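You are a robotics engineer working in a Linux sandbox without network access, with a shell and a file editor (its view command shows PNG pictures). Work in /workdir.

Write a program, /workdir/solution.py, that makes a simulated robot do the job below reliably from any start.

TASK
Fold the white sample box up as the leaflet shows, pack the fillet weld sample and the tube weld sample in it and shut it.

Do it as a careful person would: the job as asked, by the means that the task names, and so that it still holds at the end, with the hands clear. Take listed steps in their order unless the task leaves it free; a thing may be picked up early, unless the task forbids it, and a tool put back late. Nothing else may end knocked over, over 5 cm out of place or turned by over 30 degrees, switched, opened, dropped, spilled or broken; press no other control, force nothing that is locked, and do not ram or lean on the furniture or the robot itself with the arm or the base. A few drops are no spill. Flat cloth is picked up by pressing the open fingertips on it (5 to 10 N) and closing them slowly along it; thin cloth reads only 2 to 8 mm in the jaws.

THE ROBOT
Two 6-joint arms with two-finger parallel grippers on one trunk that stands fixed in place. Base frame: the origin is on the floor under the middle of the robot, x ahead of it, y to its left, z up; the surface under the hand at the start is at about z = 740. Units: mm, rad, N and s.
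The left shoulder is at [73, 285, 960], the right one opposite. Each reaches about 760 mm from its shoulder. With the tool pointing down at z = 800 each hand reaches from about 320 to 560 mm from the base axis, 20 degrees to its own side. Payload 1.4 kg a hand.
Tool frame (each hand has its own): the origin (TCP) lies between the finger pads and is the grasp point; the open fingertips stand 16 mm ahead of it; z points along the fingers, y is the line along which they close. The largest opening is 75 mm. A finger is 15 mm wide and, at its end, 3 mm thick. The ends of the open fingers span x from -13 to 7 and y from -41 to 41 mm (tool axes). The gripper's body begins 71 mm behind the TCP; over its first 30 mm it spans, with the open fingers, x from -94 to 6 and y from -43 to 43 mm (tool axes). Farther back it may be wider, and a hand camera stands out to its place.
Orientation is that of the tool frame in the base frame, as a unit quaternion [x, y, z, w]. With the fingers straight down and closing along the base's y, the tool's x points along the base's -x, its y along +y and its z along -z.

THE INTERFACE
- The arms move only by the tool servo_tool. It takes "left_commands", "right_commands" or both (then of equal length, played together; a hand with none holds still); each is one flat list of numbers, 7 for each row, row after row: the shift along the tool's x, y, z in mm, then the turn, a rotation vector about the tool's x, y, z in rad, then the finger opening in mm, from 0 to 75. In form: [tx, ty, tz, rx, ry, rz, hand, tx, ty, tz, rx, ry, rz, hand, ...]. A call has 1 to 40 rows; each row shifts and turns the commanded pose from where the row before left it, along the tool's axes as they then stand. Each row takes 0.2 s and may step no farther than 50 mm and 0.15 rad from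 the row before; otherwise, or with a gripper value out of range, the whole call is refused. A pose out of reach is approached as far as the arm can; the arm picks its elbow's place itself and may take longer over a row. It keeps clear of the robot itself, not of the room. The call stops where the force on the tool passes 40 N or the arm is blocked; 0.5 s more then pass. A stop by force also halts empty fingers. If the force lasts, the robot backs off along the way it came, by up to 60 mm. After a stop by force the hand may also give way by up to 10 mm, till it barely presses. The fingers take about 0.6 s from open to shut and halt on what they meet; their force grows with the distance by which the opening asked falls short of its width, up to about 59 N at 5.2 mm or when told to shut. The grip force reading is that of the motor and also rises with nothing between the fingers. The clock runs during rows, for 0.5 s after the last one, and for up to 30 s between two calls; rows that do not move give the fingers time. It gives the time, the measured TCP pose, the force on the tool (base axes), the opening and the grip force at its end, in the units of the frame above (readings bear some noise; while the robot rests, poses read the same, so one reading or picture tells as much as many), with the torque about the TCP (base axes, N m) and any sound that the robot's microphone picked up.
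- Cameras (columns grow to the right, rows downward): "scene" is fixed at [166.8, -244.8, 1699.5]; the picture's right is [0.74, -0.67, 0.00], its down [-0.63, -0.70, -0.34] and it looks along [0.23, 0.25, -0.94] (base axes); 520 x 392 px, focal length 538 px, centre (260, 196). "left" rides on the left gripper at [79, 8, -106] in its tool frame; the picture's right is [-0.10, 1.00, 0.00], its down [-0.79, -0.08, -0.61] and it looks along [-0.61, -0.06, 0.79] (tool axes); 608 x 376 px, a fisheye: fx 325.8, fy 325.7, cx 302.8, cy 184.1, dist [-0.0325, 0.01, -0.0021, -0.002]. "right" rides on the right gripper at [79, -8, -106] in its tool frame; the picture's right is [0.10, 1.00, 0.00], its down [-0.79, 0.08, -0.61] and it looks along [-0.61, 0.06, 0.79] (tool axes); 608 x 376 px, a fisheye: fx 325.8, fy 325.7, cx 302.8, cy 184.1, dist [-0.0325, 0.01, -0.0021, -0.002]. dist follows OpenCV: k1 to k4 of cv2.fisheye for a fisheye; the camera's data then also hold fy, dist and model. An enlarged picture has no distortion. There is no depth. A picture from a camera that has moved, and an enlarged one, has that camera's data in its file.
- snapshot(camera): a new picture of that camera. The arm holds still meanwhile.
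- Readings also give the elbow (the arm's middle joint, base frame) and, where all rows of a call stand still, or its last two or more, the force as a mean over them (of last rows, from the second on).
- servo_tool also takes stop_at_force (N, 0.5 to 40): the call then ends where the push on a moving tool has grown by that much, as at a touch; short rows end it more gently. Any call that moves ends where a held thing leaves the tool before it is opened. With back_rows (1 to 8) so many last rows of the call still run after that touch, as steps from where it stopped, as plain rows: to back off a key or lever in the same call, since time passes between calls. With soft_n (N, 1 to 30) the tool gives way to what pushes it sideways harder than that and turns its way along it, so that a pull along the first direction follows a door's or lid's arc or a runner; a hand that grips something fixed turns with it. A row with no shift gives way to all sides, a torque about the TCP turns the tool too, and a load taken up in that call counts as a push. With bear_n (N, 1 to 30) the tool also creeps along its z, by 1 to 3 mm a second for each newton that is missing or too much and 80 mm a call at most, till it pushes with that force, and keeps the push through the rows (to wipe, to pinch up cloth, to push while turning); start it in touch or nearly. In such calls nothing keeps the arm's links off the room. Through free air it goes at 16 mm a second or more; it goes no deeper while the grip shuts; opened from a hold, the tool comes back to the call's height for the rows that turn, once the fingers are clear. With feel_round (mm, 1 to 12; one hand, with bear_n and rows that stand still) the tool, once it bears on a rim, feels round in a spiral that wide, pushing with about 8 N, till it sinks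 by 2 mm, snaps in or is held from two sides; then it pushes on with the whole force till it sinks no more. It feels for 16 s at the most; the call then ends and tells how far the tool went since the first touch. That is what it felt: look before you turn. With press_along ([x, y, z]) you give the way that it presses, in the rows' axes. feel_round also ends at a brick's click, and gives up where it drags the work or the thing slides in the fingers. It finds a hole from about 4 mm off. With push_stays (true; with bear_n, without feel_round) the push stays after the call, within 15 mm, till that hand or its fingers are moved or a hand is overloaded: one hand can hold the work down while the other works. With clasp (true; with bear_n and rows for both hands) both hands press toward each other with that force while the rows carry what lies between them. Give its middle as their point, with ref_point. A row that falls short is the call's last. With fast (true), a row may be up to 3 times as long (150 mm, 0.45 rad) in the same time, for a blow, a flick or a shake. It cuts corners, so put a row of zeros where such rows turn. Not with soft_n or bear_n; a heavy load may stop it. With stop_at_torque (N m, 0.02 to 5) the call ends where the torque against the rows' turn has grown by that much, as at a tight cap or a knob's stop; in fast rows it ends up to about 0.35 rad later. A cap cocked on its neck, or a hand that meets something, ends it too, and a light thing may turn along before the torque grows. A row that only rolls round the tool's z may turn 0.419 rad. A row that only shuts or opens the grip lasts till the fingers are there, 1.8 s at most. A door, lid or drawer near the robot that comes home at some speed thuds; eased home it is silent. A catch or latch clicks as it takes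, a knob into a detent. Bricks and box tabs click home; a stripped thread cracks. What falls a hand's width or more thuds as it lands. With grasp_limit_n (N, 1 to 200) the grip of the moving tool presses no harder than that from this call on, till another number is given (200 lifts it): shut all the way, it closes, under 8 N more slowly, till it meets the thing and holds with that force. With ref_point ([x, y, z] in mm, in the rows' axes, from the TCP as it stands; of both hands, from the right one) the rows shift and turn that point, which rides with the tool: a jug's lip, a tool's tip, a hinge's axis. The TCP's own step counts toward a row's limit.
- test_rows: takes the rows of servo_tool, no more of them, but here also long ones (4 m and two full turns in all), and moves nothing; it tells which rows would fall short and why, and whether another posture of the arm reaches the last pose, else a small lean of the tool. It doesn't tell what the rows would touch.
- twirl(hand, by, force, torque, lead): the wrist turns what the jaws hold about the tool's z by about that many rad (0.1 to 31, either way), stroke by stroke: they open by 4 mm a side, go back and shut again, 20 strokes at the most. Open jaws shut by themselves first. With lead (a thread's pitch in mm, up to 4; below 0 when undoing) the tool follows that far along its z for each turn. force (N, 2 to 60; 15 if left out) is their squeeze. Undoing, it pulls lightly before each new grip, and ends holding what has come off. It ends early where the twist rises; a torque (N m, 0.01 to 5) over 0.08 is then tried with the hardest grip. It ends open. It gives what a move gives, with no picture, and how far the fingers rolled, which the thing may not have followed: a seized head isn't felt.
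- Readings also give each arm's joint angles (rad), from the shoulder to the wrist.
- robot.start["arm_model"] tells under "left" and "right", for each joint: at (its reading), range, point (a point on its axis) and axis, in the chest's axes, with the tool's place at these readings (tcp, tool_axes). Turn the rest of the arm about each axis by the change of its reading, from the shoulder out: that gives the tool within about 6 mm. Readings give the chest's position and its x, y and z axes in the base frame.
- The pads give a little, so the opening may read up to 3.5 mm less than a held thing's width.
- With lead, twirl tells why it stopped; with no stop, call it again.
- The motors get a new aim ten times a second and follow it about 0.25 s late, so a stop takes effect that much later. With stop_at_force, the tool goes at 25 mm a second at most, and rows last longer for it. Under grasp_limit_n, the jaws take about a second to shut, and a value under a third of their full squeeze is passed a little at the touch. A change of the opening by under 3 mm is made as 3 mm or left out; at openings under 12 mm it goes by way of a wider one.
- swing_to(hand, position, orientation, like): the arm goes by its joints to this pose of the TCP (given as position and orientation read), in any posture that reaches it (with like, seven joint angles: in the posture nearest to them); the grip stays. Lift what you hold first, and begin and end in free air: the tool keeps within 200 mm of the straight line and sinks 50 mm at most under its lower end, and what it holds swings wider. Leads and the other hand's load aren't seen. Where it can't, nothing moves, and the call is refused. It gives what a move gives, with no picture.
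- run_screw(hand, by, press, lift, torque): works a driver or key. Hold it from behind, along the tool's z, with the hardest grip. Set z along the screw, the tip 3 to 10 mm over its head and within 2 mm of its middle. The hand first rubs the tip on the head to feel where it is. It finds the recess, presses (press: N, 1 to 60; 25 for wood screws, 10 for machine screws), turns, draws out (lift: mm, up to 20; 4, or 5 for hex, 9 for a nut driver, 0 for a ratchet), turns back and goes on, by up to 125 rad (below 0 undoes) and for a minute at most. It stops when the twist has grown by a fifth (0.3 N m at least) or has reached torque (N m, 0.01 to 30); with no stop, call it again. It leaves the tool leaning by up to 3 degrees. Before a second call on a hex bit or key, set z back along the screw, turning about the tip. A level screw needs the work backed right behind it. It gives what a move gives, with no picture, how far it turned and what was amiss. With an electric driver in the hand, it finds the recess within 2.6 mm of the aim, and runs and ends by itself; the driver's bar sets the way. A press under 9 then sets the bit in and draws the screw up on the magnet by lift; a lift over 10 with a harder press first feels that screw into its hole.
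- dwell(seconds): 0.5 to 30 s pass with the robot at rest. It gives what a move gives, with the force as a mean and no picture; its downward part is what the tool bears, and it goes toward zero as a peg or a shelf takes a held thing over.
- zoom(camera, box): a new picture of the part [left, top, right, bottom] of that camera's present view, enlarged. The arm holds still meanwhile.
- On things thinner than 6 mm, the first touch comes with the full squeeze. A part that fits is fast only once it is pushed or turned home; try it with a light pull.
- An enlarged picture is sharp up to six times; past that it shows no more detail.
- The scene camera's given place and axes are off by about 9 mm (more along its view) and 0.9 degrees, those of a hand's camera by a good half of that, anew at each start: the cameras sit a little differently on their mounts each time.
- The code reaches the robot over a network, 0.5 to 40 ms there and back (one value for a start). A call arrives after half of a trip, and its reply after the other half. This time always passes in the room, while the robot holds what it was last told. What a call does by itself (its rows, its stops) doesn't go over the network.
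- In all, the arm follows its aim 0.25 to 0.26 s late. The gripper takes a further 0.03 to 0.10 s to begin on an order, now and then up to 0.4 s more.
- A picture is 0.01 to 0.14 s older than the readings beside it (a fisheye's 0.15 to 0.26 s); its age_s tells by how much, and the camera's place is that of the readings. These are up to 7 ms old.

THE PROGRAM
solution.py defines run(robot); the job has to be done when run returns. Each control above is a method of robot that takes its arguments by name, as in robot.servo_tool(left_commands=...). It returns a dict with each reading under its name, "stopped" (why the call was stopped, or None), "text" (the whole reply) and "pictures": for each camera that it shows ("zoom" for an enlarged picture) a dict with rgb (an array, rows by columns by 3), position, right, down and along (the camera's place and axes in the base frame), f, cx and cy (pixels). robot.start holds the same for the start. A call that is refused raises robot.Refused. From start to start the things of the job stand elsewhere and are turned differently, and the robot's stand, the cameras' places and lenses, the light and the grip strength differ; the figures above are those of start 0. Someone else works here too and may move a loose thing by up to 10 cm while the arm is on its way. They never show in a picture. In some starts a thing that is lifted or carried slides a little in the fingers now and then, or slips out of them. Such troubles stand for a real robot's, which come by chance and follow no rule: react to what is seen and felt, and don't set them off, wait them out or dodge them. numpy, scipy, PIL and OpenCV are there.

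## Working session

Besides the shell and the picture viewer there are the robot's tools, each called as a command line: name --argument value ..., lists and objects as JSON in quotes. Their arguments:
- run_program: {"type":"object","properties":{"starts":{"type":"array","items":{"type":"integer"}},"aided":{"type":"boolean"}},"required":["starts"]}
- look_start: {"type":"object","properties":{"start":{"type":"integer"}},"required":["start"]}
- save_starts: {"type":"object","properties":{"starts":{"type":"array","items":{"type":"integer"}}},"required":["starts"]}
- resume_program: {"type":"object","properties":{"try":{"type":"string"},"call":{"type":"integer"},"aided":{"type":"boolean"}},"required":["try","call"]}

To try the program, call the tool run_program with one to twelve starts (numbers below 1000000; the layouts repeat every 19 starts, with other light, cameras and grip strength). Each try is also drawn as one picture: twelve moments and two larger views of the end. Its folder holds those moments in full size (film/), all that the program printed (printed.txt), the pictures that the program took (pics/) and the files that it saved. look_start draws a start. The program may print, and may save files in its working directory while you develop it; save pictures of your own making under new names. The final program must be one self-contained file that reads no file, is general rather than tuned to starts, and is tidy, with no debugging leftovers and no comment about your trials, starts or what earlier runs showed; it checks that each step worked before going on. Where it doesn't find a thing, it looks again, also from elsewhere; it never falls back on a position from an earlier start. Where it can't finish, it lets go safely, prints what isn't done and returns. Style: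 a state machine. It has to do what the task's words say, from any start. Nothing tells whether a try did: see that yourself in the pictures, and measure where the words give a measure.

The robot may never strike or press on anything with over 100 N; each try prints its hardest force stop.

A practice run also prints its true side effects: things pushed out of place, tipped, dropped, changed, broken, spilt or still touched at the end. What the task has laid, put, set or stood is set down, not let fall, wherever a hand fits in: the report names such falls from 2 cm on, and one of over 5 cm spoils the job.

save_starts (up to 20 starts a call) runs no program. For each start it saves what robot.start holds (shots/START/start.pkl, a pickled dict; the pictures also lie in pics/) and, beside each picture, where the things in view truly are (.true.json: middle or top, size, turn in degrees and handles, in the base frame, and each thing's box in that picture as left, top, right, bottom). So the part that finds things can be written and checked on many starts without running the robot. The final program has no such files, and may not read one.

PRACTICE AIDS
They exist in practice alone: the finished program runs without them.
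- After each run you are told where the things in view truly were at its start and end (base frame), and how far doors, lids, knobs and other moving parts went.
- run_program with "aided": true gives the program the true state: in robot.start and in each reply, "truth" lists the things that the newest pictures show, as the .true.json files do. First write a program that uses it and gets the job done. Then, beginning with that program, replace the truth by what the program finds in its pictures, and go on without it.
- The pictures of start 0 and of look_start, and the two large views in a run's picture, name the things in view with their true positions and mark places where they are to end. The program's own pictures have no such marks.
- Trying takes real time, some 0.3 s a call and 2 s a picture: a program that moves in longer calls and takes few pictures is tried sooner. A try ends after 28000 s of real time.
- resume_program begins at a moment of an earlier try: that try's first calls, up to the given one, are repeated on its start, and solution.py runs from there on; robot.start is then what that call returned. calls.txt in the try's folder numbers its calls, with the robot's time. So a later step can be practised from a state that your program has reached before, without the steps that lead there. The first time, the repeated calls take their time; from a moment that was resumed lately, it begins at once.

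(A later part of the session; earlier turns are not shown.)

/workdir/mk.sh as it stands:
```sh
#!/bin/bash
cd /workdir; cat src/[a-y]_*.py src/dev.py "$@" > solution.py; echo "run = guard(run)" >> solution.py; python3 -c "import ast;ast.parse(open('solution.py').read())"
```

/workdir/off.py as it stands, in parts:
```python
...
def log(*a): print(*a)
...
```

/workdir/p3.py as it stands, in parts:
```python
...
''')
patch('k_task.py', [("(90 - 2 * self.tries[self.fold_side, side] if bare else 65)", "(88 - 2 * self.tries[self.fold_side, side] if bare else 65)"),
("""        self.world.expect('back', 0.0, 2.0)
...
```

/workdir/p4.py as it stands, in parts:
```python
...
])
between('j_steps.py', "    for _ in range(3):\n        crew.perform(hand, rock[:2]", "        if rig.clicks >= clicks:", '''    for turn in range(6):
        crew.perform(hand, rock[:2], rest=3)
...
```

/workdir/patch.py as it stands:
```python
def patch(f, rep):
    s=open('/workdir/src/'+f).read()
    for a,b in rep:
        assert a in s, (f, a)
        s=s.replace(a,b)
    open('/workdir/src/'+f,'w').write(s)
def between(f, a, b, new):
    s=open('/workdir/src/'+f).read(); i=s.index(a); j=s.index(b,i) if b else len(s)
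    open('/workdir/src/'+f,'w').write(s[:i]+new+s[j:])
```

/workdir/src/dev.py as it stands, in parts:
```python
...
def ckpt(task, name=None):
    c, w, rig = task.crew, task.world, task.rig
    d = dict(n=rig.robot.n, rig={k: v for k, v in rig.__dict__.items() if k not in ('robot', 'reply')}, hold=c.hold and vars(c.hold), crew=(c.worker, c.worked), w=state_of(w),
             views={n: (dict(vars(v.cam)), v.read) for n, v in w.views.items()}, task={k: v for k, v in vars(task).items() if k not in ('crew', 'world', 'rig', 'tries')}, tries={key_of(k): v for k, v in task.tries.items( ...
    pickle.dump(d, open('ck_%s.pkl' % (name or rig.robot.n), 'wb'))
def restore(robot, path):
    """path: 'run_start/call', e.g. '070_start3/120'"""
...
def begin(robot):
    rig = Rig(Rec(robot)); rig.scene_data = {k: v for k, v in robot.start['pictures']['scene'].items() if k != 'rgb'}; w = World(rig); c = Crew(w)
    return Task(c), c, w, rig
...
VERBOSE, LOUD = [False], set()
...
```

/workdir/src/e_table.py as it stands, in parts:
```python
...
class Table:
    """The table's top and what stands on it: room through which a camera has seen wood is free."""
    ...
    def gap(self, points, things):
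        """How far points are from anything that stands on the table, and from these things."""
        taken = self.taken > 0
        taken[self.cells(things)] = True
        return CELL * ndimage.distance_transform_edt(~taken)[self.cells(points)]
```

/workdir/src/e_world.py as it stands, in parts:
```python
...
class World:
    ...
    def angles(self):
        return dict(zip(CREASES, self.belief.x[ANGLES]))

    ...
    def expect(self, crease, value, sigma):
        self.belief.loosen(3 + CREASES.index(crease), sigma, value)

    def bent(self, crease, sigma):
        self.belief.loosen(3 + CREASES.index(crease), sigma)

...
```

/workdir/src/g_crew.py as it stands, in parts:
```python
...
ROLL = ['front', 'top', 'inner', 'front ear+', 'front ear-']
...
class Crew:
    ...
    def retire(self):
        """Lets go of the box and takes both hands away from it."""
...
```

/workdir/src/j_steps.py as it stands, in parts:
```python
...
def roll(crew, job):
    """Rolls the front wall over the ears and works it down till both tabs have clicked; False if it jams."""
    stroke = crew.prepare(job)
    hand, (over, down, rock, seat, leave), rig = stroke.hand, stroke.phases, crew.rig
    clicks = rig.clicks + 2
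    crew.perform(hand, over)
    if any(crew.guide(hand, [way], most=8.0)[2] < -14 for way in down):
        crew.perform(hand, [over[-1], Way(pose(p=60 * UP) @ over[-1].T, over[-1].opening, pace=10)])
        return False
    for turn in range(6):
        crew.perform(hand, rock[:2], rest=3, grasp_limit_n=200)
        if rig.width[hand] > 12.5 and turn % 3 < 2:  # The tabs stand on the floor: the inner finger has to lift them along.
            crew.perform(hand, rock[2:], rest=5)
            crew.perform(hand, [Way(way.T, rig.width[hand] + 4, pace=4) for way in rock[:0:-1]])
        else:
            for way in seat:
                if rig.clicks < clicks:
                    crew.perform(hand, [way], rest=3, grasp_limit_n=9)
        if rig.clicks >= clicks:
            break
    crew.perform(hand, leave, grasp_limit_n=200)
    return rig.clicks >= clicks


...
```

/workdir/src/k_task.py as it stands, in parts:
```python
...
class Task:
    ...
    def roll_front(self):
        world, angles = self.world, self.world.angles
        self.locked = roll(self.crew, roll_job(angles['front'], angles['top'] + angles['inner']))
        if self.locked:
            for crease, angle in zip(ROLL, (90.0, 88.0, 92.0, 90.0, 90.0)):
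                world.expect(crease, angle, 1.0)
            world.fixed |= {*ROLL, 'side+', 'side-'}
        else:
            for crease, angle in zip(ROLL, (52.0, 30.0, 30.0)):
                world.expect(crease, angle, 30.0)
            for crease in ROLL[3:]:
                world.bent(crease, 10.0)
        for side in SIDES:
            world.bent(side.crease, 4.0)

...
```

View /workdir/tmp/a.png

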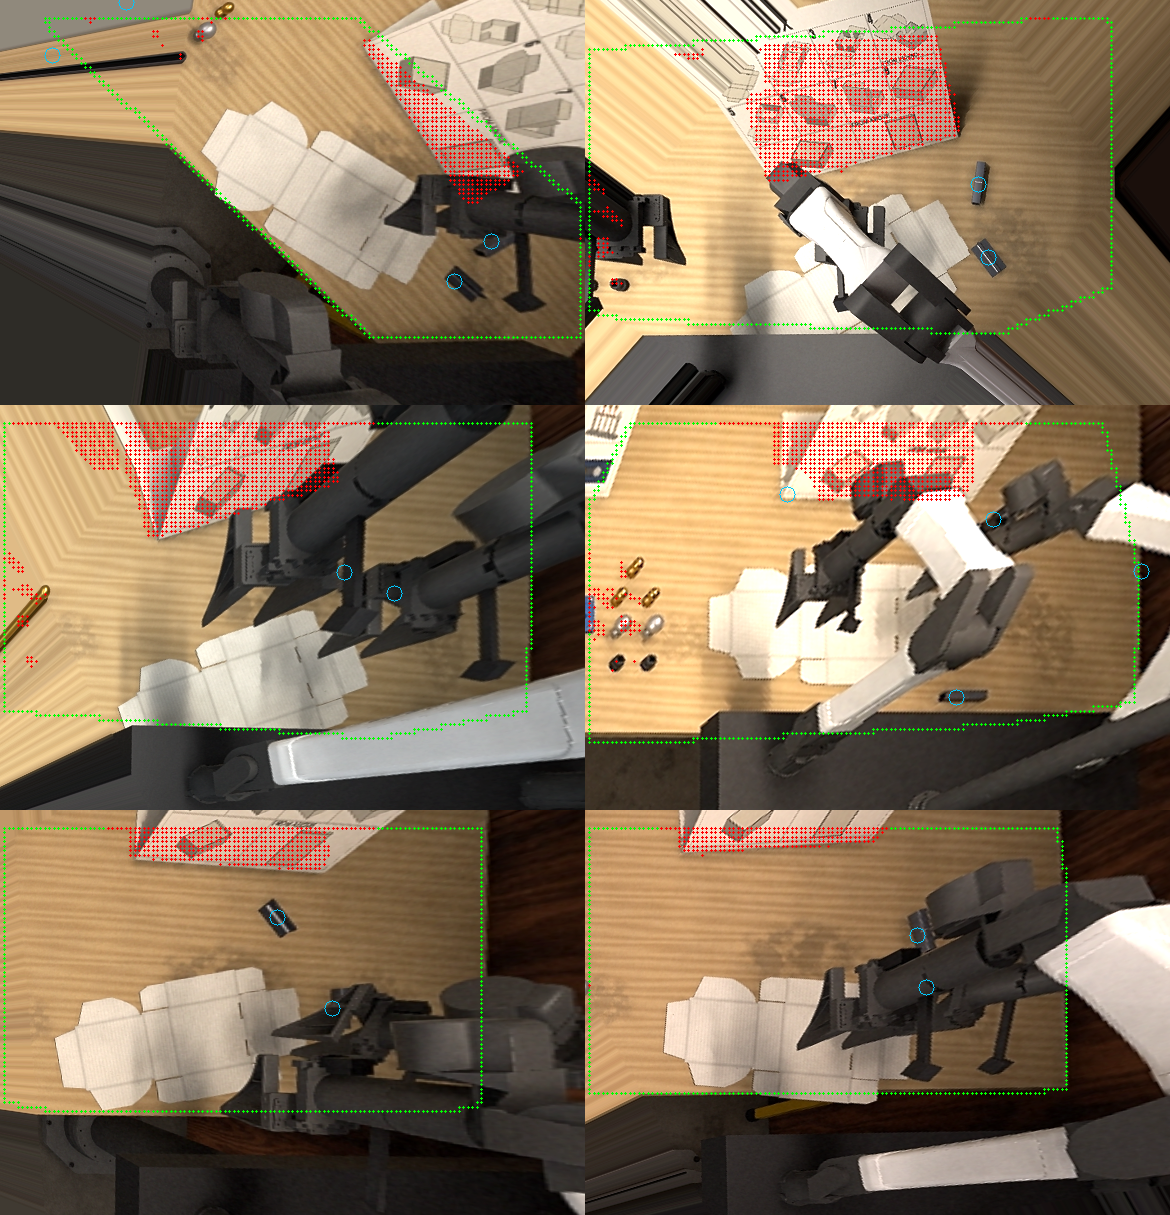

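```bash
cd /workdir && python3 - <<'E'
from patch import *
patch('k_task.py',[('''            for crease, angle in zip(ROLL, (52.0, 30.0, 30.0)):
                world.expect(crease, angle, 30.0)
            for crease in ROLL[3:]:
                world.bent(crease, 10.0)
''','''            for crease, angle in zip(ROLL, (52.0, 45.0, 45.0)):
                world.expect(crease, angle, 30.0)
            world.fixed |= set(ROLL[3:])
''')])
patch('j_steps.py',[("for turn in range(6):","for turn in range(9):")])
E
cat > exp19.py <<'E'


def run(robot):
    LOUD.add('roll_front')
    task, c, w, rig = begin(robot)
    why = task.run()
    ckpt(task, 'end')
    c.retire()
    log('END t%d cpu%d' % (rig.robot.t, _time.process_time()), why, angles(rig.reply, True))
E
cat > sm.sh <<'E'
#!/bin/bash
# short summary of the last N runs: states on one line, troubles
cd /workdir
for r in $(ls -dt runs/*|head -${1:-1}|sort); do echo "## $r"; grep "^STATE\|TROUBLE\|!! call\|^END\|SHUNT\|DRAG\|Error" $r/log.txt | grep -v "left the tool" | python3 -c "
import sys,re
out=''
for l in sys.stdin:
    l=l.strip()
    if l.startswith('STATE'):
        p=l.split(); out+=' %s:%s'%(p[1],' '.join(p[4:]).replace('fold_side ','').replace('turn_ear ','t.').replace('squash_ear ','q.').replace('back ear','be').replace('front ear','fe').replace('fold ','').replace('_front','').replace('_lid',''))
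    elif 'SHUNT' in l: out+='>'
    elif 'DRAG' in l: out+='~'
    elif 'click' in l: out+='(click)'
    else: out+='\n   '+re.sub(r'::.*stopped in.*','',l).replace('servo_tool ','')[:150]+'\n'
print(out.replace('\n\n','\n'))"; done
E
chmod +x sm.sh; ./mk.sh exp19.py
```

```text
(no output)
```

run_program --starts '[0,6,14,11,1]' --aided true

```text
start 0: the program ran to its end; ended at 2176 s after 988 calls; force stops 0; side effects: sample box lid is still touched; picture: runs/082_start0/film.png
truly, at the start (base frame, mm): white sample box middle [299.0, 5.0, 741.0], turned 30.0 degrees; fillet weld sample middle [330.0, -248.0, 749.0], turned 37.0 degrees; white sample box inside top [298.0, 6.0, 743.0], turned 30.0 degrees; tube weld sample middle [493.0, -227.0, 751.0], turned -8.0 degrees; white sample box back wall middle [244.0, 101.0, 741.0], turned to -0.0 degrees (shut 90.0, open 0.0); white sample box left side middle [207.0, -48.0, 741.0], turned to -0.0 degrees (shut 90.0, open 0.0); white sample box right side middle [390.0, 57.0, 741.0], turned to -0.0 degrees (shut 90.0, open 0.0); white sample box left back ear middle [154.0, 46.0, 741.0], turned to 0.0 degrees (shut 90.0, open 0.0); white sample box front wall middle [354.0, -92.0, 741.0], turned to -0.0 degrees (shut 90.0, open 0.0); white sample box right back ear middle [337.0, 150.0, 741.0], turned to 0.0 degrees (shut 90.0, open 0.0); white sample box left front ear middle [261.0, -141.0, 741.0], turned to -0.0 degrees (shut 90.0, open 0.0); white sample box wall top middle [370.0, -120.0, 741.0], turned to -0.0 degrees (shut 90.0, open 0.0); white sample box right front ear middle [444.0, -36.0, 741.0], turned to -0.0 degrees (shut 90.0, open 0.0); white sample box lid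 middle [191.0, 192.0, 741.0], turned to -0.0 degrees (shut 90.0, open 0.0); white sample box inner wall middle [386.0, -147.0, 741.0], turned to -0.0 degrees (shut 90.0, open 0.0); white sample box left lid wing middle [108.0, 148.0, 741.0], turned to 0.0 degrees (shut 90.0, open 0.0)
truly, at the end (base frame, mm): white sample box middle [443.0, -290.0, 741.0], turned -5.0 degrees; fillet weld sample middle [404.0, -297.0, 752.0], turned 74.0 degrees; tube weld sample middle [477.0, -320.0, 754.0], turned 85.0 degrees; white sample box lid middle [448.0, -235.0, 859.0], turned to 53.8 degrees (shut 90.0, open 0.0); white sample box lid flap middle [442.0, -302.0, 916.0], turned to 67.6 degrees (shut 90.0, open 0.0); white sample box left lid wing middle [372.0, -248.0, 849.0], turned to 83.3 degrees (shut 90.0, open 0.0); white sample box wall top middle [436.0, -368.0, 800.0], turned to 78.4 degrees (shut 90.0, open 0.0); white sample box back wall middle [452.0, -200.0, 769.0], turned to 71.4 degrees (shut 90.0, open 0.0); white sample box left back ear middle [402.0, -213.0, 771.0], turned to 99.2 degrees (shut 90.0, open 0.0); white sample box inner wall middle [436.0, -365.0, 772.0], turned to 100.8 degrees (shut 90.0, open 0.0); white sample box front wall middle [436.0, -372.0, 771.0], turned to 89.6 degrees (shut 90.0, open 0.0); white sample box left side middle [366.0, -283.0, 771.0], turned to 88.6 degrees (shut 90.0, open 0.0); white sample box right side middle [520.0, -297.0, 771.0], turned to 88.6 degrees (shut 90.0, open 0.0); leaflet middle [673.0, 29.0, 873.0], turned -82.0 degrees
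truly, parts that move: white sample box back wall turns from 90 (shut) to 0 (open) degrees: -0 at the start, -35.4 to 90.5 on the way, 71.4 at the end; white sample box left side turns from 90 (shut) to 0 (open) degrees: -0 at the start, -0 to 150.6 on the way, 88.6 at the end; white sample box right side turns from 90 (shut) to 0 (open) degrees: -0 at the start, -0 to 160.8 on the way, 88.6 at the end; white sample box left back ear turns from 90 (shut) to 0 (open) degrees: 0 at the start, -43.1 to 160.6 on the way, 99.2 at the end; white sample box front wall turns from 90 (shut) to 0 (open) degrees: -0 at the start, -27.7 to 90.6 on the way, 89.6 at the end; white sample box right back ear turns from 90 (shut) to 0 (open) degrees: 0 at the start, -76.9 to 135.4 on the way, 90.7 at the end; white sample box left front ear turns from 90 (shut) to 0 (open) degrees: -0 at the start, -34.2 to 133 on the way, 89.6 at the end; white sample box wall top turns from 90 (shut) to 0 (open) degrees: -0 at the start, -2.4 to 83.3 on the way, 78.4 at the end

start 6: the program ran to its end; ended at 1067 s after 572 calls; force stops 0; side effects: none; picture: runs/082_start6/film.png
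truly, at the start (base frame, mm): white sample box middle [429.0, -124.0, 741.0], turned -33.0 degrees; fillet weld sample middle [257.0, -386.0, 749.0], turned -132.0 degrees; white sample box inside top [430.0, -122.0, 743.0], turned -33.0 degrees; tube weld sample middle [350.0, -452.0, 751.0], turned -60.0 degrees; white sample box inner wall middle [334.0, -271.0, 741.0], turned to -0.0 degrees (shut 90.0, open 0.0); white sample box wall top middle [352.0, -244.0, 741.0], turned to -0.0 degrees (shut 90.0, open 0.0); white sample box front wall middle [369.0, -217.0, 741.0], turned to -0.0 degrees (shut 90.0, open 0.0); white sample box right front ear middle [460.0, -271.0, 741.0], turned to -0.0 degrees (shut 90.0, open 0.0); white sample box left front ear middle [282.0, -158.0, 741.0], turned to -0.0 degrees (shut 90.0, open 0.0); white sample box left lid wing middle [468.0, 112.0, 741.0], turned to 0.0 degrees (shut 90.0, open 0.0); white sample box left back ear middle [398.0, 24.0, 741.0], turned to 0.0 degrees (shut 90.0, open 0.0); white sample box right side middle [518.0, -181.0, 741.0], turned to -0.0 degrees (shut 90.0, open 0.0); white sample box left side middle [340.0, -67.0, 741.0], turned to -0.0 degrees (shut 90.0, open 0.0); white sample box lid flap middle [600.0, 143.0, 741.0], turned to 0.0 degrees (shut 90.0, open 0.0); white sample box lid middle [545.0, 58.0, 741.0], turned to 0.0 degrees (shut 90.0, open 0.0); leaflet middle [668.0, -362.0, 873.0], turned -148.0 degrees
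truly, at the end (base frame, mm): white sample box middle [434.0, -180.0, 741.0], turned 0.0 degrees; tube weld sample middle [468.0, -175.0, 754.0], turned 90.0 degrees; white sample box wall top middle [434.0, -258.0, 800.0], turned to 82.0 degrees (shut 90.0, open 0.0); white sample box front wall middle [434.0, -262.0, 771.0], turned to 89.6 degrees (shut 90.0, open 0.0); white sample box inner wall middle [434.0, -255.0, 772.0], turned to 97.3 degrees (shut 90.0, open 0.0); white sample box lid flap middle [434.0, -250.0, 773.0], turned to 86.9 degrees (shut 90.0, open 0.0); white sample box left side middle [357.0, -179.0, 771.0], turned to 89.4 degrees (shut 90.0, open 0.0); white sample box left lid wing middle [362.0, -175.0, 776.0], turned to 90.3 degrees (shut 90.0, open 0.0); white sample box lid middle [434.0, -173.0, 798.0], turned to 93.0 degrees (shut 90.0, open 0.0); white sample box right front ear middle [481.0, -259.0, 771.0], turned to 89.6 degrees (shut 90.0, open 0.0); white sample box left back ear middle [387.0, -101.0, 771.0], turned to 89.5 degrees (shut 90.0, open 0.0); white sample box right lid wing middle [506.0, -176.0, 776.0], turned to 89.6 degrees (shut 90.0, open 0.0); white sample box right side middle [511.0, -180.0, 771.0], turned to 89.4 degrees (shut 90.0, open 0.0); white sample box back wall middle [435.0, -97.0, 771.0], turned to 87.9 degrees (shut 90.0, open 0.0); white sample box right back ear middle [482.0, -102.0, 771.0], turned to 89.5 degrees (shut 90.0, open 0.0); leaflet middle [668.0, -362.0, 873.0], turned -148.0 degrees
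truly, parts that move: white sample box inner wall turns from 90 (shut) to 0 (open) degrees: -0 at the start, -0 to 116.1 on the way, 97.3 at the end; white sample box wall top turns from 90 (shut) to 0 (open) degrees: -0 at the start, -0.3 to 98.2 on the way, 82 at the end; white sample box front wall turns from 90 (shut) to 0 (open) degrees: -0 at the start, -0 to 90.6 on the way, 89.6 at the end; white sample box right front ear turns from 90 (shut) to 0 (open) degrees: -0 at the start, -76.9 to 134.7 on the way, 89.6 at the end; white sample box left front ear turns from 90 (shut) to 0 (open) degrees: -0 at the start, -42.3 to 133.4 on the way, 89.6 at the end; white sample box left lid wing turns from 90 (shut) to 0 (open) degrees: 0 at the start, 0 to 172 on the way, 90.3 at the end; white sample box left back ear turns from 90 (shut) to 0 (open) degrees: 0 at the start, -35 to 136 on the way, 89.5 at the end; white sample box right side turns from 90 (shut) to 0 (open) degrees: -0 at the start, -0 to 160.9 on the way, 89.4 at the end

start 14: the program ran to its end; ended at 237 s after 157 calls; force stops 0; side effects: none; picture: runs/082_start14/film.png
truly, at the start (base frame, mm): white sample box middle [320.0, 123.0, 741.0], turned 47.0 degrees; fillet weld sample middle [470.0, -144.0, 749.0], turned 115.0 degrees; white sample box inside top [319.0, 124.0, 743.0], turned 47.0 degrees; tube weld sample middle [522.0, -62.0, 751.0], turned 93.0 degrees; white sample box back wall middle [239.0, 198.0, 741.0], turned to -0.0 degrees (shut 90.0, open 0.0); white sample box right side middle [392.0, 201.0, 741.0], turned to -0.0 degrees (shut 90.0, open 0.0); white sample box right back ear middle [313.0, 274.0, 741.0], turned to 0.0 degrees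 (shut 90.0, open 0.0); white sample box left side middle [249.0, 46.0, 741.0], turned to -0.0 degrees (shut 90.0, open 0.0); white sample box left back ear middle [170.0, 119.0, 741.0], turned to 0.0 degrees (shut 90.0, open 0.0); white sample box front wall middle [402.0, 48.0, 741.0], turned to -0.0 degrees (shut 90.0, open 0.0); white sample box lid middle [162.0, 270.0, 741.0], turned to 0.0 degrees (shut 90.0, open 0.0); white sample box right front ear middle [471.0, 127.0, 741.0], turned to -0.0 degrees (shut 90.0, open 0.0); white sample box right lid wing middle [223.0, 342.0, 741.0], turned to 0.0 degrees (shut 90.0, open 0.0); white sample box wall top middle [425.0, 26.0, 741.0], turned to -0.0 degrees (shut 90.0, open 0.0); white sample box left front ear middle [328.0, -28.0, 741.0], turned to -0.0 degrees (shut 90.0, open 0.0); white sample box left lid wing middle [95.0, 203.0, 741.0], turned to 0.0 degrees (shut 90.0, open 0.0)
truly, at the end (base frame, mm): white sample box middle [320.0, 123.0, 742.0], turned 48.0 degrees; fillet weld sample middle [470.0, -144.0, 749.0], turned 115.0 degrees; white sample box inside top [319.0, 124.0, 743.0], turned 48.0 degrees; tube weld sample middle [522.0, -62.0, 751.0], turned 93.0 degrees; white sample box right back ear middle [299.0, 214.0, 776.0], turned to 91.6 degrees (shut 90.0, open 0.0); white sample box right lid wing middle [222.0, 341.0, 742.0], turned to 0.0 degrees (shut 90.0, open 0.0); leaflet middle [454.0, 464.0, 873.0], turned -56.0 degrees; white sample box right side middle [375.0, 183.0, 770.0], turned to 78.8 degrees (shut 90.0, open 0.0); white sample box back wall middle [238.0, 197.0, 742.0], turned to 0.0 degrees (shut 90.0, open 0.0); white sample box lid middle [160.0, 269.0, 741.0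], turned to 0.0 degrees (shut 90.0, open 0.0); white sample box left back ear middle [182.0, 129.0, 770.0], turned to -20.6 degrees (shut 90.0, open 0.0); white sample box lid flap middle [86.0, 337.0, 741.0], turned to -0.0 degrees (shut 90.0, open 0.0); white sample box right front ear middle [461.0, 120.0, 768.0], turned to -23.0 degrees (shut 90.0, open 0.0); white sample box left side middle [267.0, 65.0, 771.0], turned to 87.9 degrees (shut 90.0, open 0.0); white sample box left lid wing middle [94.0, 201.0, 742.0], turned to 0.0 degrees (shut 90.0, open 0.0); white sample box front wall middle [402.0, 48.0, 742.0], turned to -0.0 degrees (shut 90.0, open 0.0)
truly, parts that move: white sample box back wall turns from 90 (shut) to 0 (open) degrees: -0 at the start, -0 to -0 on the way, 0 at the end; white sample box right side turns from 90 (shut) to 0 (open) degrees: -0 at the start, -0 to 153.5 on the way, 78.8 at the end; white sample box right back ear turns from 90 (shut) to 0 (open) degrees: 0 at the start, -53.5 to 142.4 on the way, 91.6 at the end; white sample box left side turns from 90 (shut) to 0 (open) degrees: -0 at the start, -0 to 150.3 on the way, 87.9 at the end; white sample box left back ear turns from 90 (shut) to 0 (open) degrees: 0 at the start, -41.9 to 0 on the way, -20.6 at the end; white sample box front wall turns from 90 (shut) to 0 (open) degrees: -0 at the start, -0 to -0 on the way, -0 at the end; white sample box lid turns from 90 (shut) to 0 (open) degrees: 0 at the start, 0 to 0 on the way, 0 at the end; white sample box right front ear turns from 90 (shut) to 0 (open) degrees: -0 at the start, -44.6 to -0 on the way, -23 at the end

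start 11: the program ran to its end; ended at 288 s after 209 calls; force stops 0; side effects: none; picture: runs/082_start11/film.png
truly, at the start (base frame, mm): white sample box middle [522.0, 235.0, 741.0], turned 25.0 degrees; fillet weld sample middle [391.0, -262.0, 749.0], turned -161.0 degrees; white sample box inside top [521.0, 237.0, 743.0], turned 25.0 degrees; tube weld sample middle [490.0, -171.0, 751.0], turned -103.0 degrees; white sample box left lid wing middle [343.0, 394.0, 741.0], turned to 0.0 degrees (shut 90.0, open 0.0); white sample box lid flap middle [387.0, 522.0, 741.0], turned to 0.0 degrees (shut 90.0, open 0.0); white sample box lid middle [430.0, 431.0, 741.0], turned to 0.0 degrees (shut 90.0, open 0.0); large ball finial middle [446.0, 620.0, 766.0], turned -90.0 degrees; white sample box left back ear middle [381.0, 288.0, 741.0], turned to 0.0 degrees (shut 90.0, open 0.0); white sample box back wall middle [475.0, 336.0, 741.0], turned to -0.0 degrees (shut 90.0, open 0.0); white sample box right lid wing middle [514.0, 474.0, 741.0], turned to 0.0 degrees (shut 90.0, open 0.0); white sample box left front ear middle [472.0, 93.0, 741.0], turned to -0.0 degrees (shut 90.0, open 0.0); large ball finial middle [446.0, 690.0, 766.0], turned -90.0 degrees; small ball finial middle [516.0, 620.0, 760.0], turned -90.0 degrees; white sample box left side middle [426.0, 191.0, 741.0], turned to -0.0 degrees (shut 90.0, open 0.0); white sample box right back ear middle [572.0, 378.0, 741.0], turned to 0.0 degrees (shut 90.0, open 0.0)
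truly, at the end (base frame, mm): white sample box middle [371.0, 110.0, 742.0], turned 25.0 degrees; fillet weld sample middle [391.0, -262.0, 749.0], turned -161.0 degrees; white sample box inside top [370.0, 112.0, 743.0], turned 25.0 degrees; tube weld sample middle [490.0, -171.0, 751.0], turned -103.0 degrees; white sample box lid middle [279.0, 306.0, 741.0], turned to -0.0 degrees (shut 90.0, open 0.0); white sample box right lid wing middle [364.0, 349.0, 742.0], turned to 0.0 degrees (shut 90.0, open 0.0); white sample box lid flap middle [237.0, 397.0, 742.0], turned to 0.0 degrees (shut 90.0, open 0.0); white sample box left lid wing middle [193.0, 269.0, 742.0], turned to 0.0 degrees (shut 90.0, open 0.0); white sample box back wall middle [324.0, 211.0, 742.0], turned to 0.0 degrees (shut 90.0, open 0.0); white sample box right back ear middle [421.0, 252.0, 747.0], turned to 0.0 degrees (shut 90.0, open 0.0); white sample box left back ear middle [230.0, 163.0, 742.0], turned to 0.0 degrees (shut 90.0, open 0.0); white sample box right side middle [466.0, 155.0, 747.0], turned to 10.4 degrees (shut 90.0, open 0.0); white sample box left side middle [276.0, 65.0, 742.0], turned to 0.0 degrees (shut 90.0, open 0.0); white sample box left front ear middle [321.0, -32.0, 742.0], turned to 0.1 degrees (shut 90.0, open 0.0); large ball finial middle [446.0, 620.0, 766.0], turned -90.0 degrees; white sample box inner wall middle [445.0, -48.0, 742.0], turned to -0.0 degrees (shut 90.0, open 0.0)
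truly, parts that move: white sample box left lid wing turns from 90 (shut) to 0 (open) degrees: 0 at the start, 0 to 0 on the way, 0 at the end; white sample box lid flap turns from 90 (shut) to 0 (open) degrees: 0 at the start, 0 to 0 on the way, 0 at the end; white sample box lid turns from 90 (shut) to 0 (open) degrees: 0 at the start, -0.1 to 0.2 on the way, -0 at the end; white sample box left back ear turns from 90 (shut) to 0 (open) degrees: 0 at the start, 0 to 0 on the way, 0 at the end; white sample box back wall turns from 90 (shut) to 0 (open) degrees: -0 at the start, -0.2 to -0 on the way, 0 at the end; white sample box right lid wing turns from 90 (shut) to 0 (open) degrees: 0 at the start, 0 to 0 on the way, 0 at the end; white sample box left front ear turns from 90 (shut) to 0 (open) degrees: -0 at the start, -0 to 0.1 on the way, 0.1 at the end; white sample box left side turns from 90 (shut) to 0 (open) degrees: -0 at the start, -0 to -0 on the way, 0 at the end

start 1: the program ran to its end; ended at 1187 s after 647 calls; force stops 0; side effects: none; picture: runs/082_start1/film.png
truly, at the start (base frame, mm): white sample box middle [375.0, 14.0, 741.0], turned 35.0 degrees; fillet weld sample middle [452.0, -250.0, 749.0], turned 143.0 degrees; white sample box inside top [374.0, 16.0, 743.0], turned 35.0 degrees; tube weld sample middle [317.0, -239.0, 751.0], turned -115.0 degrees; white sample box left back ear middle [227.0, 41.0, 741.0], turned to 0.0 degrees (shut 90.0, open 0.0); white sample box back wall middle [311.0, 105.0, 741.0], turned to -0.0 degrees (shut 90.0, open 0.0); white sample box left side middle [289.0, -47.0, 741.0], turned to -0.0 degrees (shut 90.0, open 0.0); white sample box left lid wing middle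 [171.0, 139.0, 741.0], turned to 0.0 degrees (shut 90.0, open 0.0); white sample box lid middle [249.0, 191.0, 741.0], turned to 0.0 degrees (shut 90.0, open 0.0); white sample box right back ear middle [398.0, 163.0, 741.0], turned to 0.0 degrees (shut 90.0, open 0.0); white sample box left front ear middle [351.0, -134.0, 741.0], turned to -0.0 degrees (shut 90.0, open 0.0); white sample box right side middle [461.0, 76.0, 741.0], turned to -0.0 degrees (shut 90.0, open 0.0); white sample box front wall middle [439.0, -76.0, 741.0], turned to -0.0 degrees (shut 90.0, open 0.0); white sample box right lid wing middle [324.0, 248.0, 741.0], turned to 0.0 degrees (shut 90.0, open 0.0); white sample box wall top middle [458.0, -102.0, 741.0], turned to -0.0 degrees (shut 90.0, open 0.0); white sample box inner wall middle [476.0, -128.0, 741.0], turned to -0.0 degrees (shut 90.0, open 0.0)
truly, at the end (base frame, mm): white sample box middle [400.0, -174.0, 741.0], turned 0.0 degrees; fillet weld sample middle [398.0, -206.0, 752.0], turned 179.0 degrees; white sample box inside top [400.0, -172.0, 743.0], turned 0.0 degrees; tube weld sample middle [396.0, -139.0, 754.0], turned 180.0 degrees; white sample box wall top middle [400.0, -253.0, 800.0], turned to 83.1 degrees (shut 90.0, open 0.0); white sample box left front ear middle [352.0, -252.0, 771.0], turned to 89.6 degrees (shut 90.0, open 0.0); white sample box front wall middle [399.0, -256.0, 771.0], turned to 89.6 degrees (shut 90.0, open 0.0); white sample box inner wall middle [400.0, -249.0, 772.0], turned to 96.1 degrees (shut 90.0, open 0.0); white sample box left side middle [323.0, -173.0, 771.0], turned to 88.9 degrees (shut 90.0, open 0.0); white sample box lid flap middle [402.0, 113.0, 805.0],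 turned to 75.9 degrees (shut 90.0, open 0.0); white sample box right side middle [477.0, -175.0, 771.0], turned to 88.9 degrees (shut 90.0, open 0.0); white sample box left back ear middle [353.0, -89.0, 771.0], turned to 77.6 degrees (shut 90.0, open 0.0); small ball finial middle [416.0, 570.0, 760.0], turned -90.0 degrees; white sample box left lid wing middle [330.0, 38.0, 784.0], turned to 90.1 degrees (shut 90.0, open 0.0); white sample box right back ear middle [448.0, -97.0, 771.0], turned to 90.7 degrees (shut 90.0, open 0.0); white sample box lid middle [402.0, 40.0, 761.0], turned to 14.9 degrees (shut 90.0, open 0.0)
truly, parts that move: white sample box left back ear turns from 90 (shut) to 0 (open) degrees: 0 at the start, -52.7 to 132.8 on the way, 77.6 at the end; white sample box back wall turns from 90 (shut) to 0 (open) degrees: -0 at the start, -6.6 to 0.4 on the way, 0 at the end; white sample box left side turns from 90 (shut) to 0 (open) degrees: -0 at the start, -0 to 153.2 on the way, 88.9 at the end; white sample box left lid wing turns from 90 (shut) to 0 (open) degrees: 0 at the start, 0 to 172 on the way, 90.1 at the end; white sample box lid turns from 90 (shut) to 0 (open) degrees: 0 at the start, -0.2 to 14.9 on the way, 14.9 at the end; white sample box right back ear turns from 90 (shut) to 0 (open) degrees: 0 at the start, -76.1 to 135.4 on the way, 90.7 at the end; white sample box left front ear turns from 90 (shut) to 0 (open) degrees: -0 at the start, -43.9 to 133.8 on the way, 89.6 at the end; white sample box right side turns from 90 (shut) to 0 (open) degrees: -0 at the start, -0 to 160.6 on the way, 88.9 at the end
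```

```bash
cd /workdir; ./sm.sh 5
```

```text
## runs/082_start0
 0:survey 35:side+ 67:side-> 113:t.be+ 130:q.be+ 138:t.be- 153:q.be- 188:q.be- 204:t.fe+> 237:q.be- 255:q.fe+ 278:t.fe->>>>>>
   TROUBLE 318 the right hand cannot reach
 318:q.fe+> 343:t.fe-> 368:q.fe- 384:front 416:nudge side+>>
   !! call 439 None :: the left forearm leant on something, up to 5 N
 440:nudge side- 456:roll(click) 506:pack 536:pack 548:pack 570:wing+> 609:wing-> 648:flap 682:raise 704:shut 734:shut 770:shut 820:shut> 866:shut
   !! call 893 stopped in row 4 (left hand): the arm was blocked (hand on something outside); the commanded pose is now the measured one 
   TROUBLE 893 the left hand was stopped at its work: stopped in row 4 (left hand): the arm was blocked (hand on something outside); the commanded pose i
   TROUBLE 894 no free way for the left hand
   TROUBLE 895 no free way for the left hand
   TROUBLE 896 no free way for the left hand
   TROUBLE 897 no free way for the left hand
   TROUBLE 898 no free way for the left hand
   TROUBLE 899 no free way for the left hand
   TROUBLE 900 no free way for the left hand
   TROUBLE 901 no free way for the left hand
   TROUBLE 902 no free way for the left hand
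   TROUBLE 903 no free way for the left hand
   TROUBLE 904 no free way for the left hand
   TROUBLE 905 no free way for the left hand
   TROUBLE 906 no free way for the left hand
   TROUBLE 907 no free way for the left hand
   TROUBLE 908 no free way for the left hand
   TROUBLE 909 no free way for the left hand
   TROUBLE 910 no free way for the left hand
   TROUBLE 911 no free way for the left hand
   TROUBLE 912 no free way for the left hand
   TROUBLE 913 no free way for the left hand
   TROUBLE 914 no free way for the left hand
   TROUBLE 915 no free way for the left hand
   TROUBLE 916 no free way for the left hand
   TROUBLE 917 no free way for the left hand
   TROUBLE 918 no free way for the left hand
   TROUBLE 919 no free way for the left hand
   TROUBLE 920 no free way for the left hand
   TROUBLE 921 no free way for the left hand
   TROUBLE 922 no free way for the left hand
   TROUBLE 923 no free way for the left hand
   TROUBLE 924 no free way for the left hand
   TROUBLE 925 no free way for the left hand
   TROUBLE 926 no free way for the left hand
   TROUBLE 927 no free way for the left hand
   TROUBLE 928 no free way for the left hand
   TROUBLE 929 no free way for the left hand
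   TROUBLE 930 no free way for the left hand
   TROUBLE 931 no free way for the left hand
   TROUBLE 932 no free way for the left hand
   TROUBLE 933 no free way for the left hand
   TROUBLE 934 no free way for the left hand
   TROUBLE 935 no free way for the left hand
   TROUBLE 936 no free way for the left hand
   TROUBLE 937 no free way for the left hand
   TROUBLE 938 no free way for the left hand
   TROUBLE 939 no free way for the left hand
   TROUBLE 940 no free way for the left hand
   TROUBLE 941 no free way for the left hand
   TROUBLE 942 no free way for the left hand
   TROUBLE 943 no free way for the left hand
   TROUBLE 944 no free way for the left hand
   TROUBLE 945 no free way for the left hand
   TROUBLE 946 no free way for the left hand
   TROUBLE 947 no free way for the left hand
   TROUBLE 948 no free way for the left hand
   TROUBLE 949 no free way for the left hand
   TROUBLE 950 no free way for the left hand
   TROUBLE 951 no free way for the left hand
   TROUBLE 952 no free way for the left hand
   TROUBLE 953 no free way for the left hand
   TROUBLE 954 no free way for the left hand
   TROUBLE 955 no free way for the left hand
   TROUBLE 956 no free way for the left hand
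   TROUBLE 957 no free way for the left hand
   TROUBLE 958 no free way for the left hand
   TROUBLE 959 no free way for the left hand
   TROUBLE 960 no free way for the left hand
   TROUBLE 961 no free way for the left hand
   TROUBLE 962 no free way for the left hand
   TROUBLE 963 no free way for the left hand
   TROUBLE 964 no free way for the left hand
   TROUBLE 965 no free way for the left hand
   TROUBLE 966 no free way for the left hand
   TROUBLE 967 no free way for the left hand
   TROUBLE 968 no free way for the left hand
   TROUBLE 969 no free way for the left hand
   TROUBLE 970 no free way for the left hand
   TROUBLE 971 no free way for the left hand
   TROUBLE 972 no free way for the left hand
   TROUBLE 973 no free way for the left hand
   TROUBLE 974 no free way for the left hand
   TROUBLE 975 no free way for the left hand
   TROUBLE 976 no free way for the left hand
   TROUBLE 977 no free way for the left hand
   TROUBLE 978 no free way for the left hand
   TROUBLE 979 no free way for the left hand
   TROUBLE 980 no free way for the left hand
   TROUBLE 981 no free way for the left hand
   TROUBLE 982 no free way for the left hand
   TROUBLE 983 no free way for the left hand
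   TROUBLE 984 no free way for the left hand
   TROUBLE 985 no free way for the left hand
   TROUBLE 986 no free way for the left hand
   TROUBLE 987 no free way for the left hand
   TROUBLE 988 no free way for the left hand
   END t1784 cpu751 inspect failed (no free way for the left hand) S+=89 S-=89 be+=91 be-=99 F=90 T=78 I=101 B=71 L=54 w+=83 w-=83 fl=68 box=443,-290,741

## runs/082_start1
 0:survey 35:side+ 64:side- 104:t.be+ 121:q.be+ 129:t.be- 136:q.be- 160:q.be- 169:q.be- 178:q.be- 188:q.be- 199:t.fe+> 222:q.fe+ 230:t.fe-> 258:q.fe- 268:front 300:nudge side+ 316:roll>(click) 362:pack 385:pack 400:pack 416:pack 431:wing+> 470:wing-> 512:flap 546:raise 570:raise 586:raise 602:raise 618:shut
   END t1185 cpu168 None S+=89 S-=89 be+=91 be-=78 fe-=90 F=90 T=83 I=96 L=15 w-=90 fl=76

## runs/082_start11
 0:survey 35:side+~ 84:side+ 113:side+ 144:side+ 175:side+
   END t287 cpu42 fold side failed S+=10 box=371,110,742,25,0

## runs/082_start14
 0:survey 35:side+ 68:side- 109:t.be+ 126:q.be+ 144:t.be-
   TROUBLE 144 no room to work on the back ear-
 151:t.be-
   TROUBLE 151 no room to work on the back ear-
 153:t.be-
   TROUBLE 153 no room to work on the back ear-
 155:t.be-
   TROUBLE 155 no room to work on the back ear-
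 155:t.be-
   TROUBLE 155 no room to work on the back ear-
   END t237 cpu18 turn ear failed (no room to work on the back ear-) S+=79 S-=88 be+=92 be-=-21 fe+=-23

## runs/082_start6
 0:survey 35:side+~ 76:side- 113:t.be+> 136:q.be+ 144:t.be-> 167:q.be- 183:t.fe+> 208:q.fe+ 216:q.fe+ 224:t.fe- 231:q.fe- 239:front 269:nudge side+ 283:roll
   !! call 307 None :: right hand out of reach, approached as far as the arm can: row 1 (row 1: the arm can't take that pose from this posture; short by 
(click) 331:pack 354:pack 376:pack 395:wing+> 429:wing-> 480:flap 514:raise 537:shut
   END t1064 cpu195 None S+=89 S-=89 be+=90 be-=90 fe+=90 F=90 T=82 I=97 B=88 L=93 w+=90 w-=90 fl=87
```

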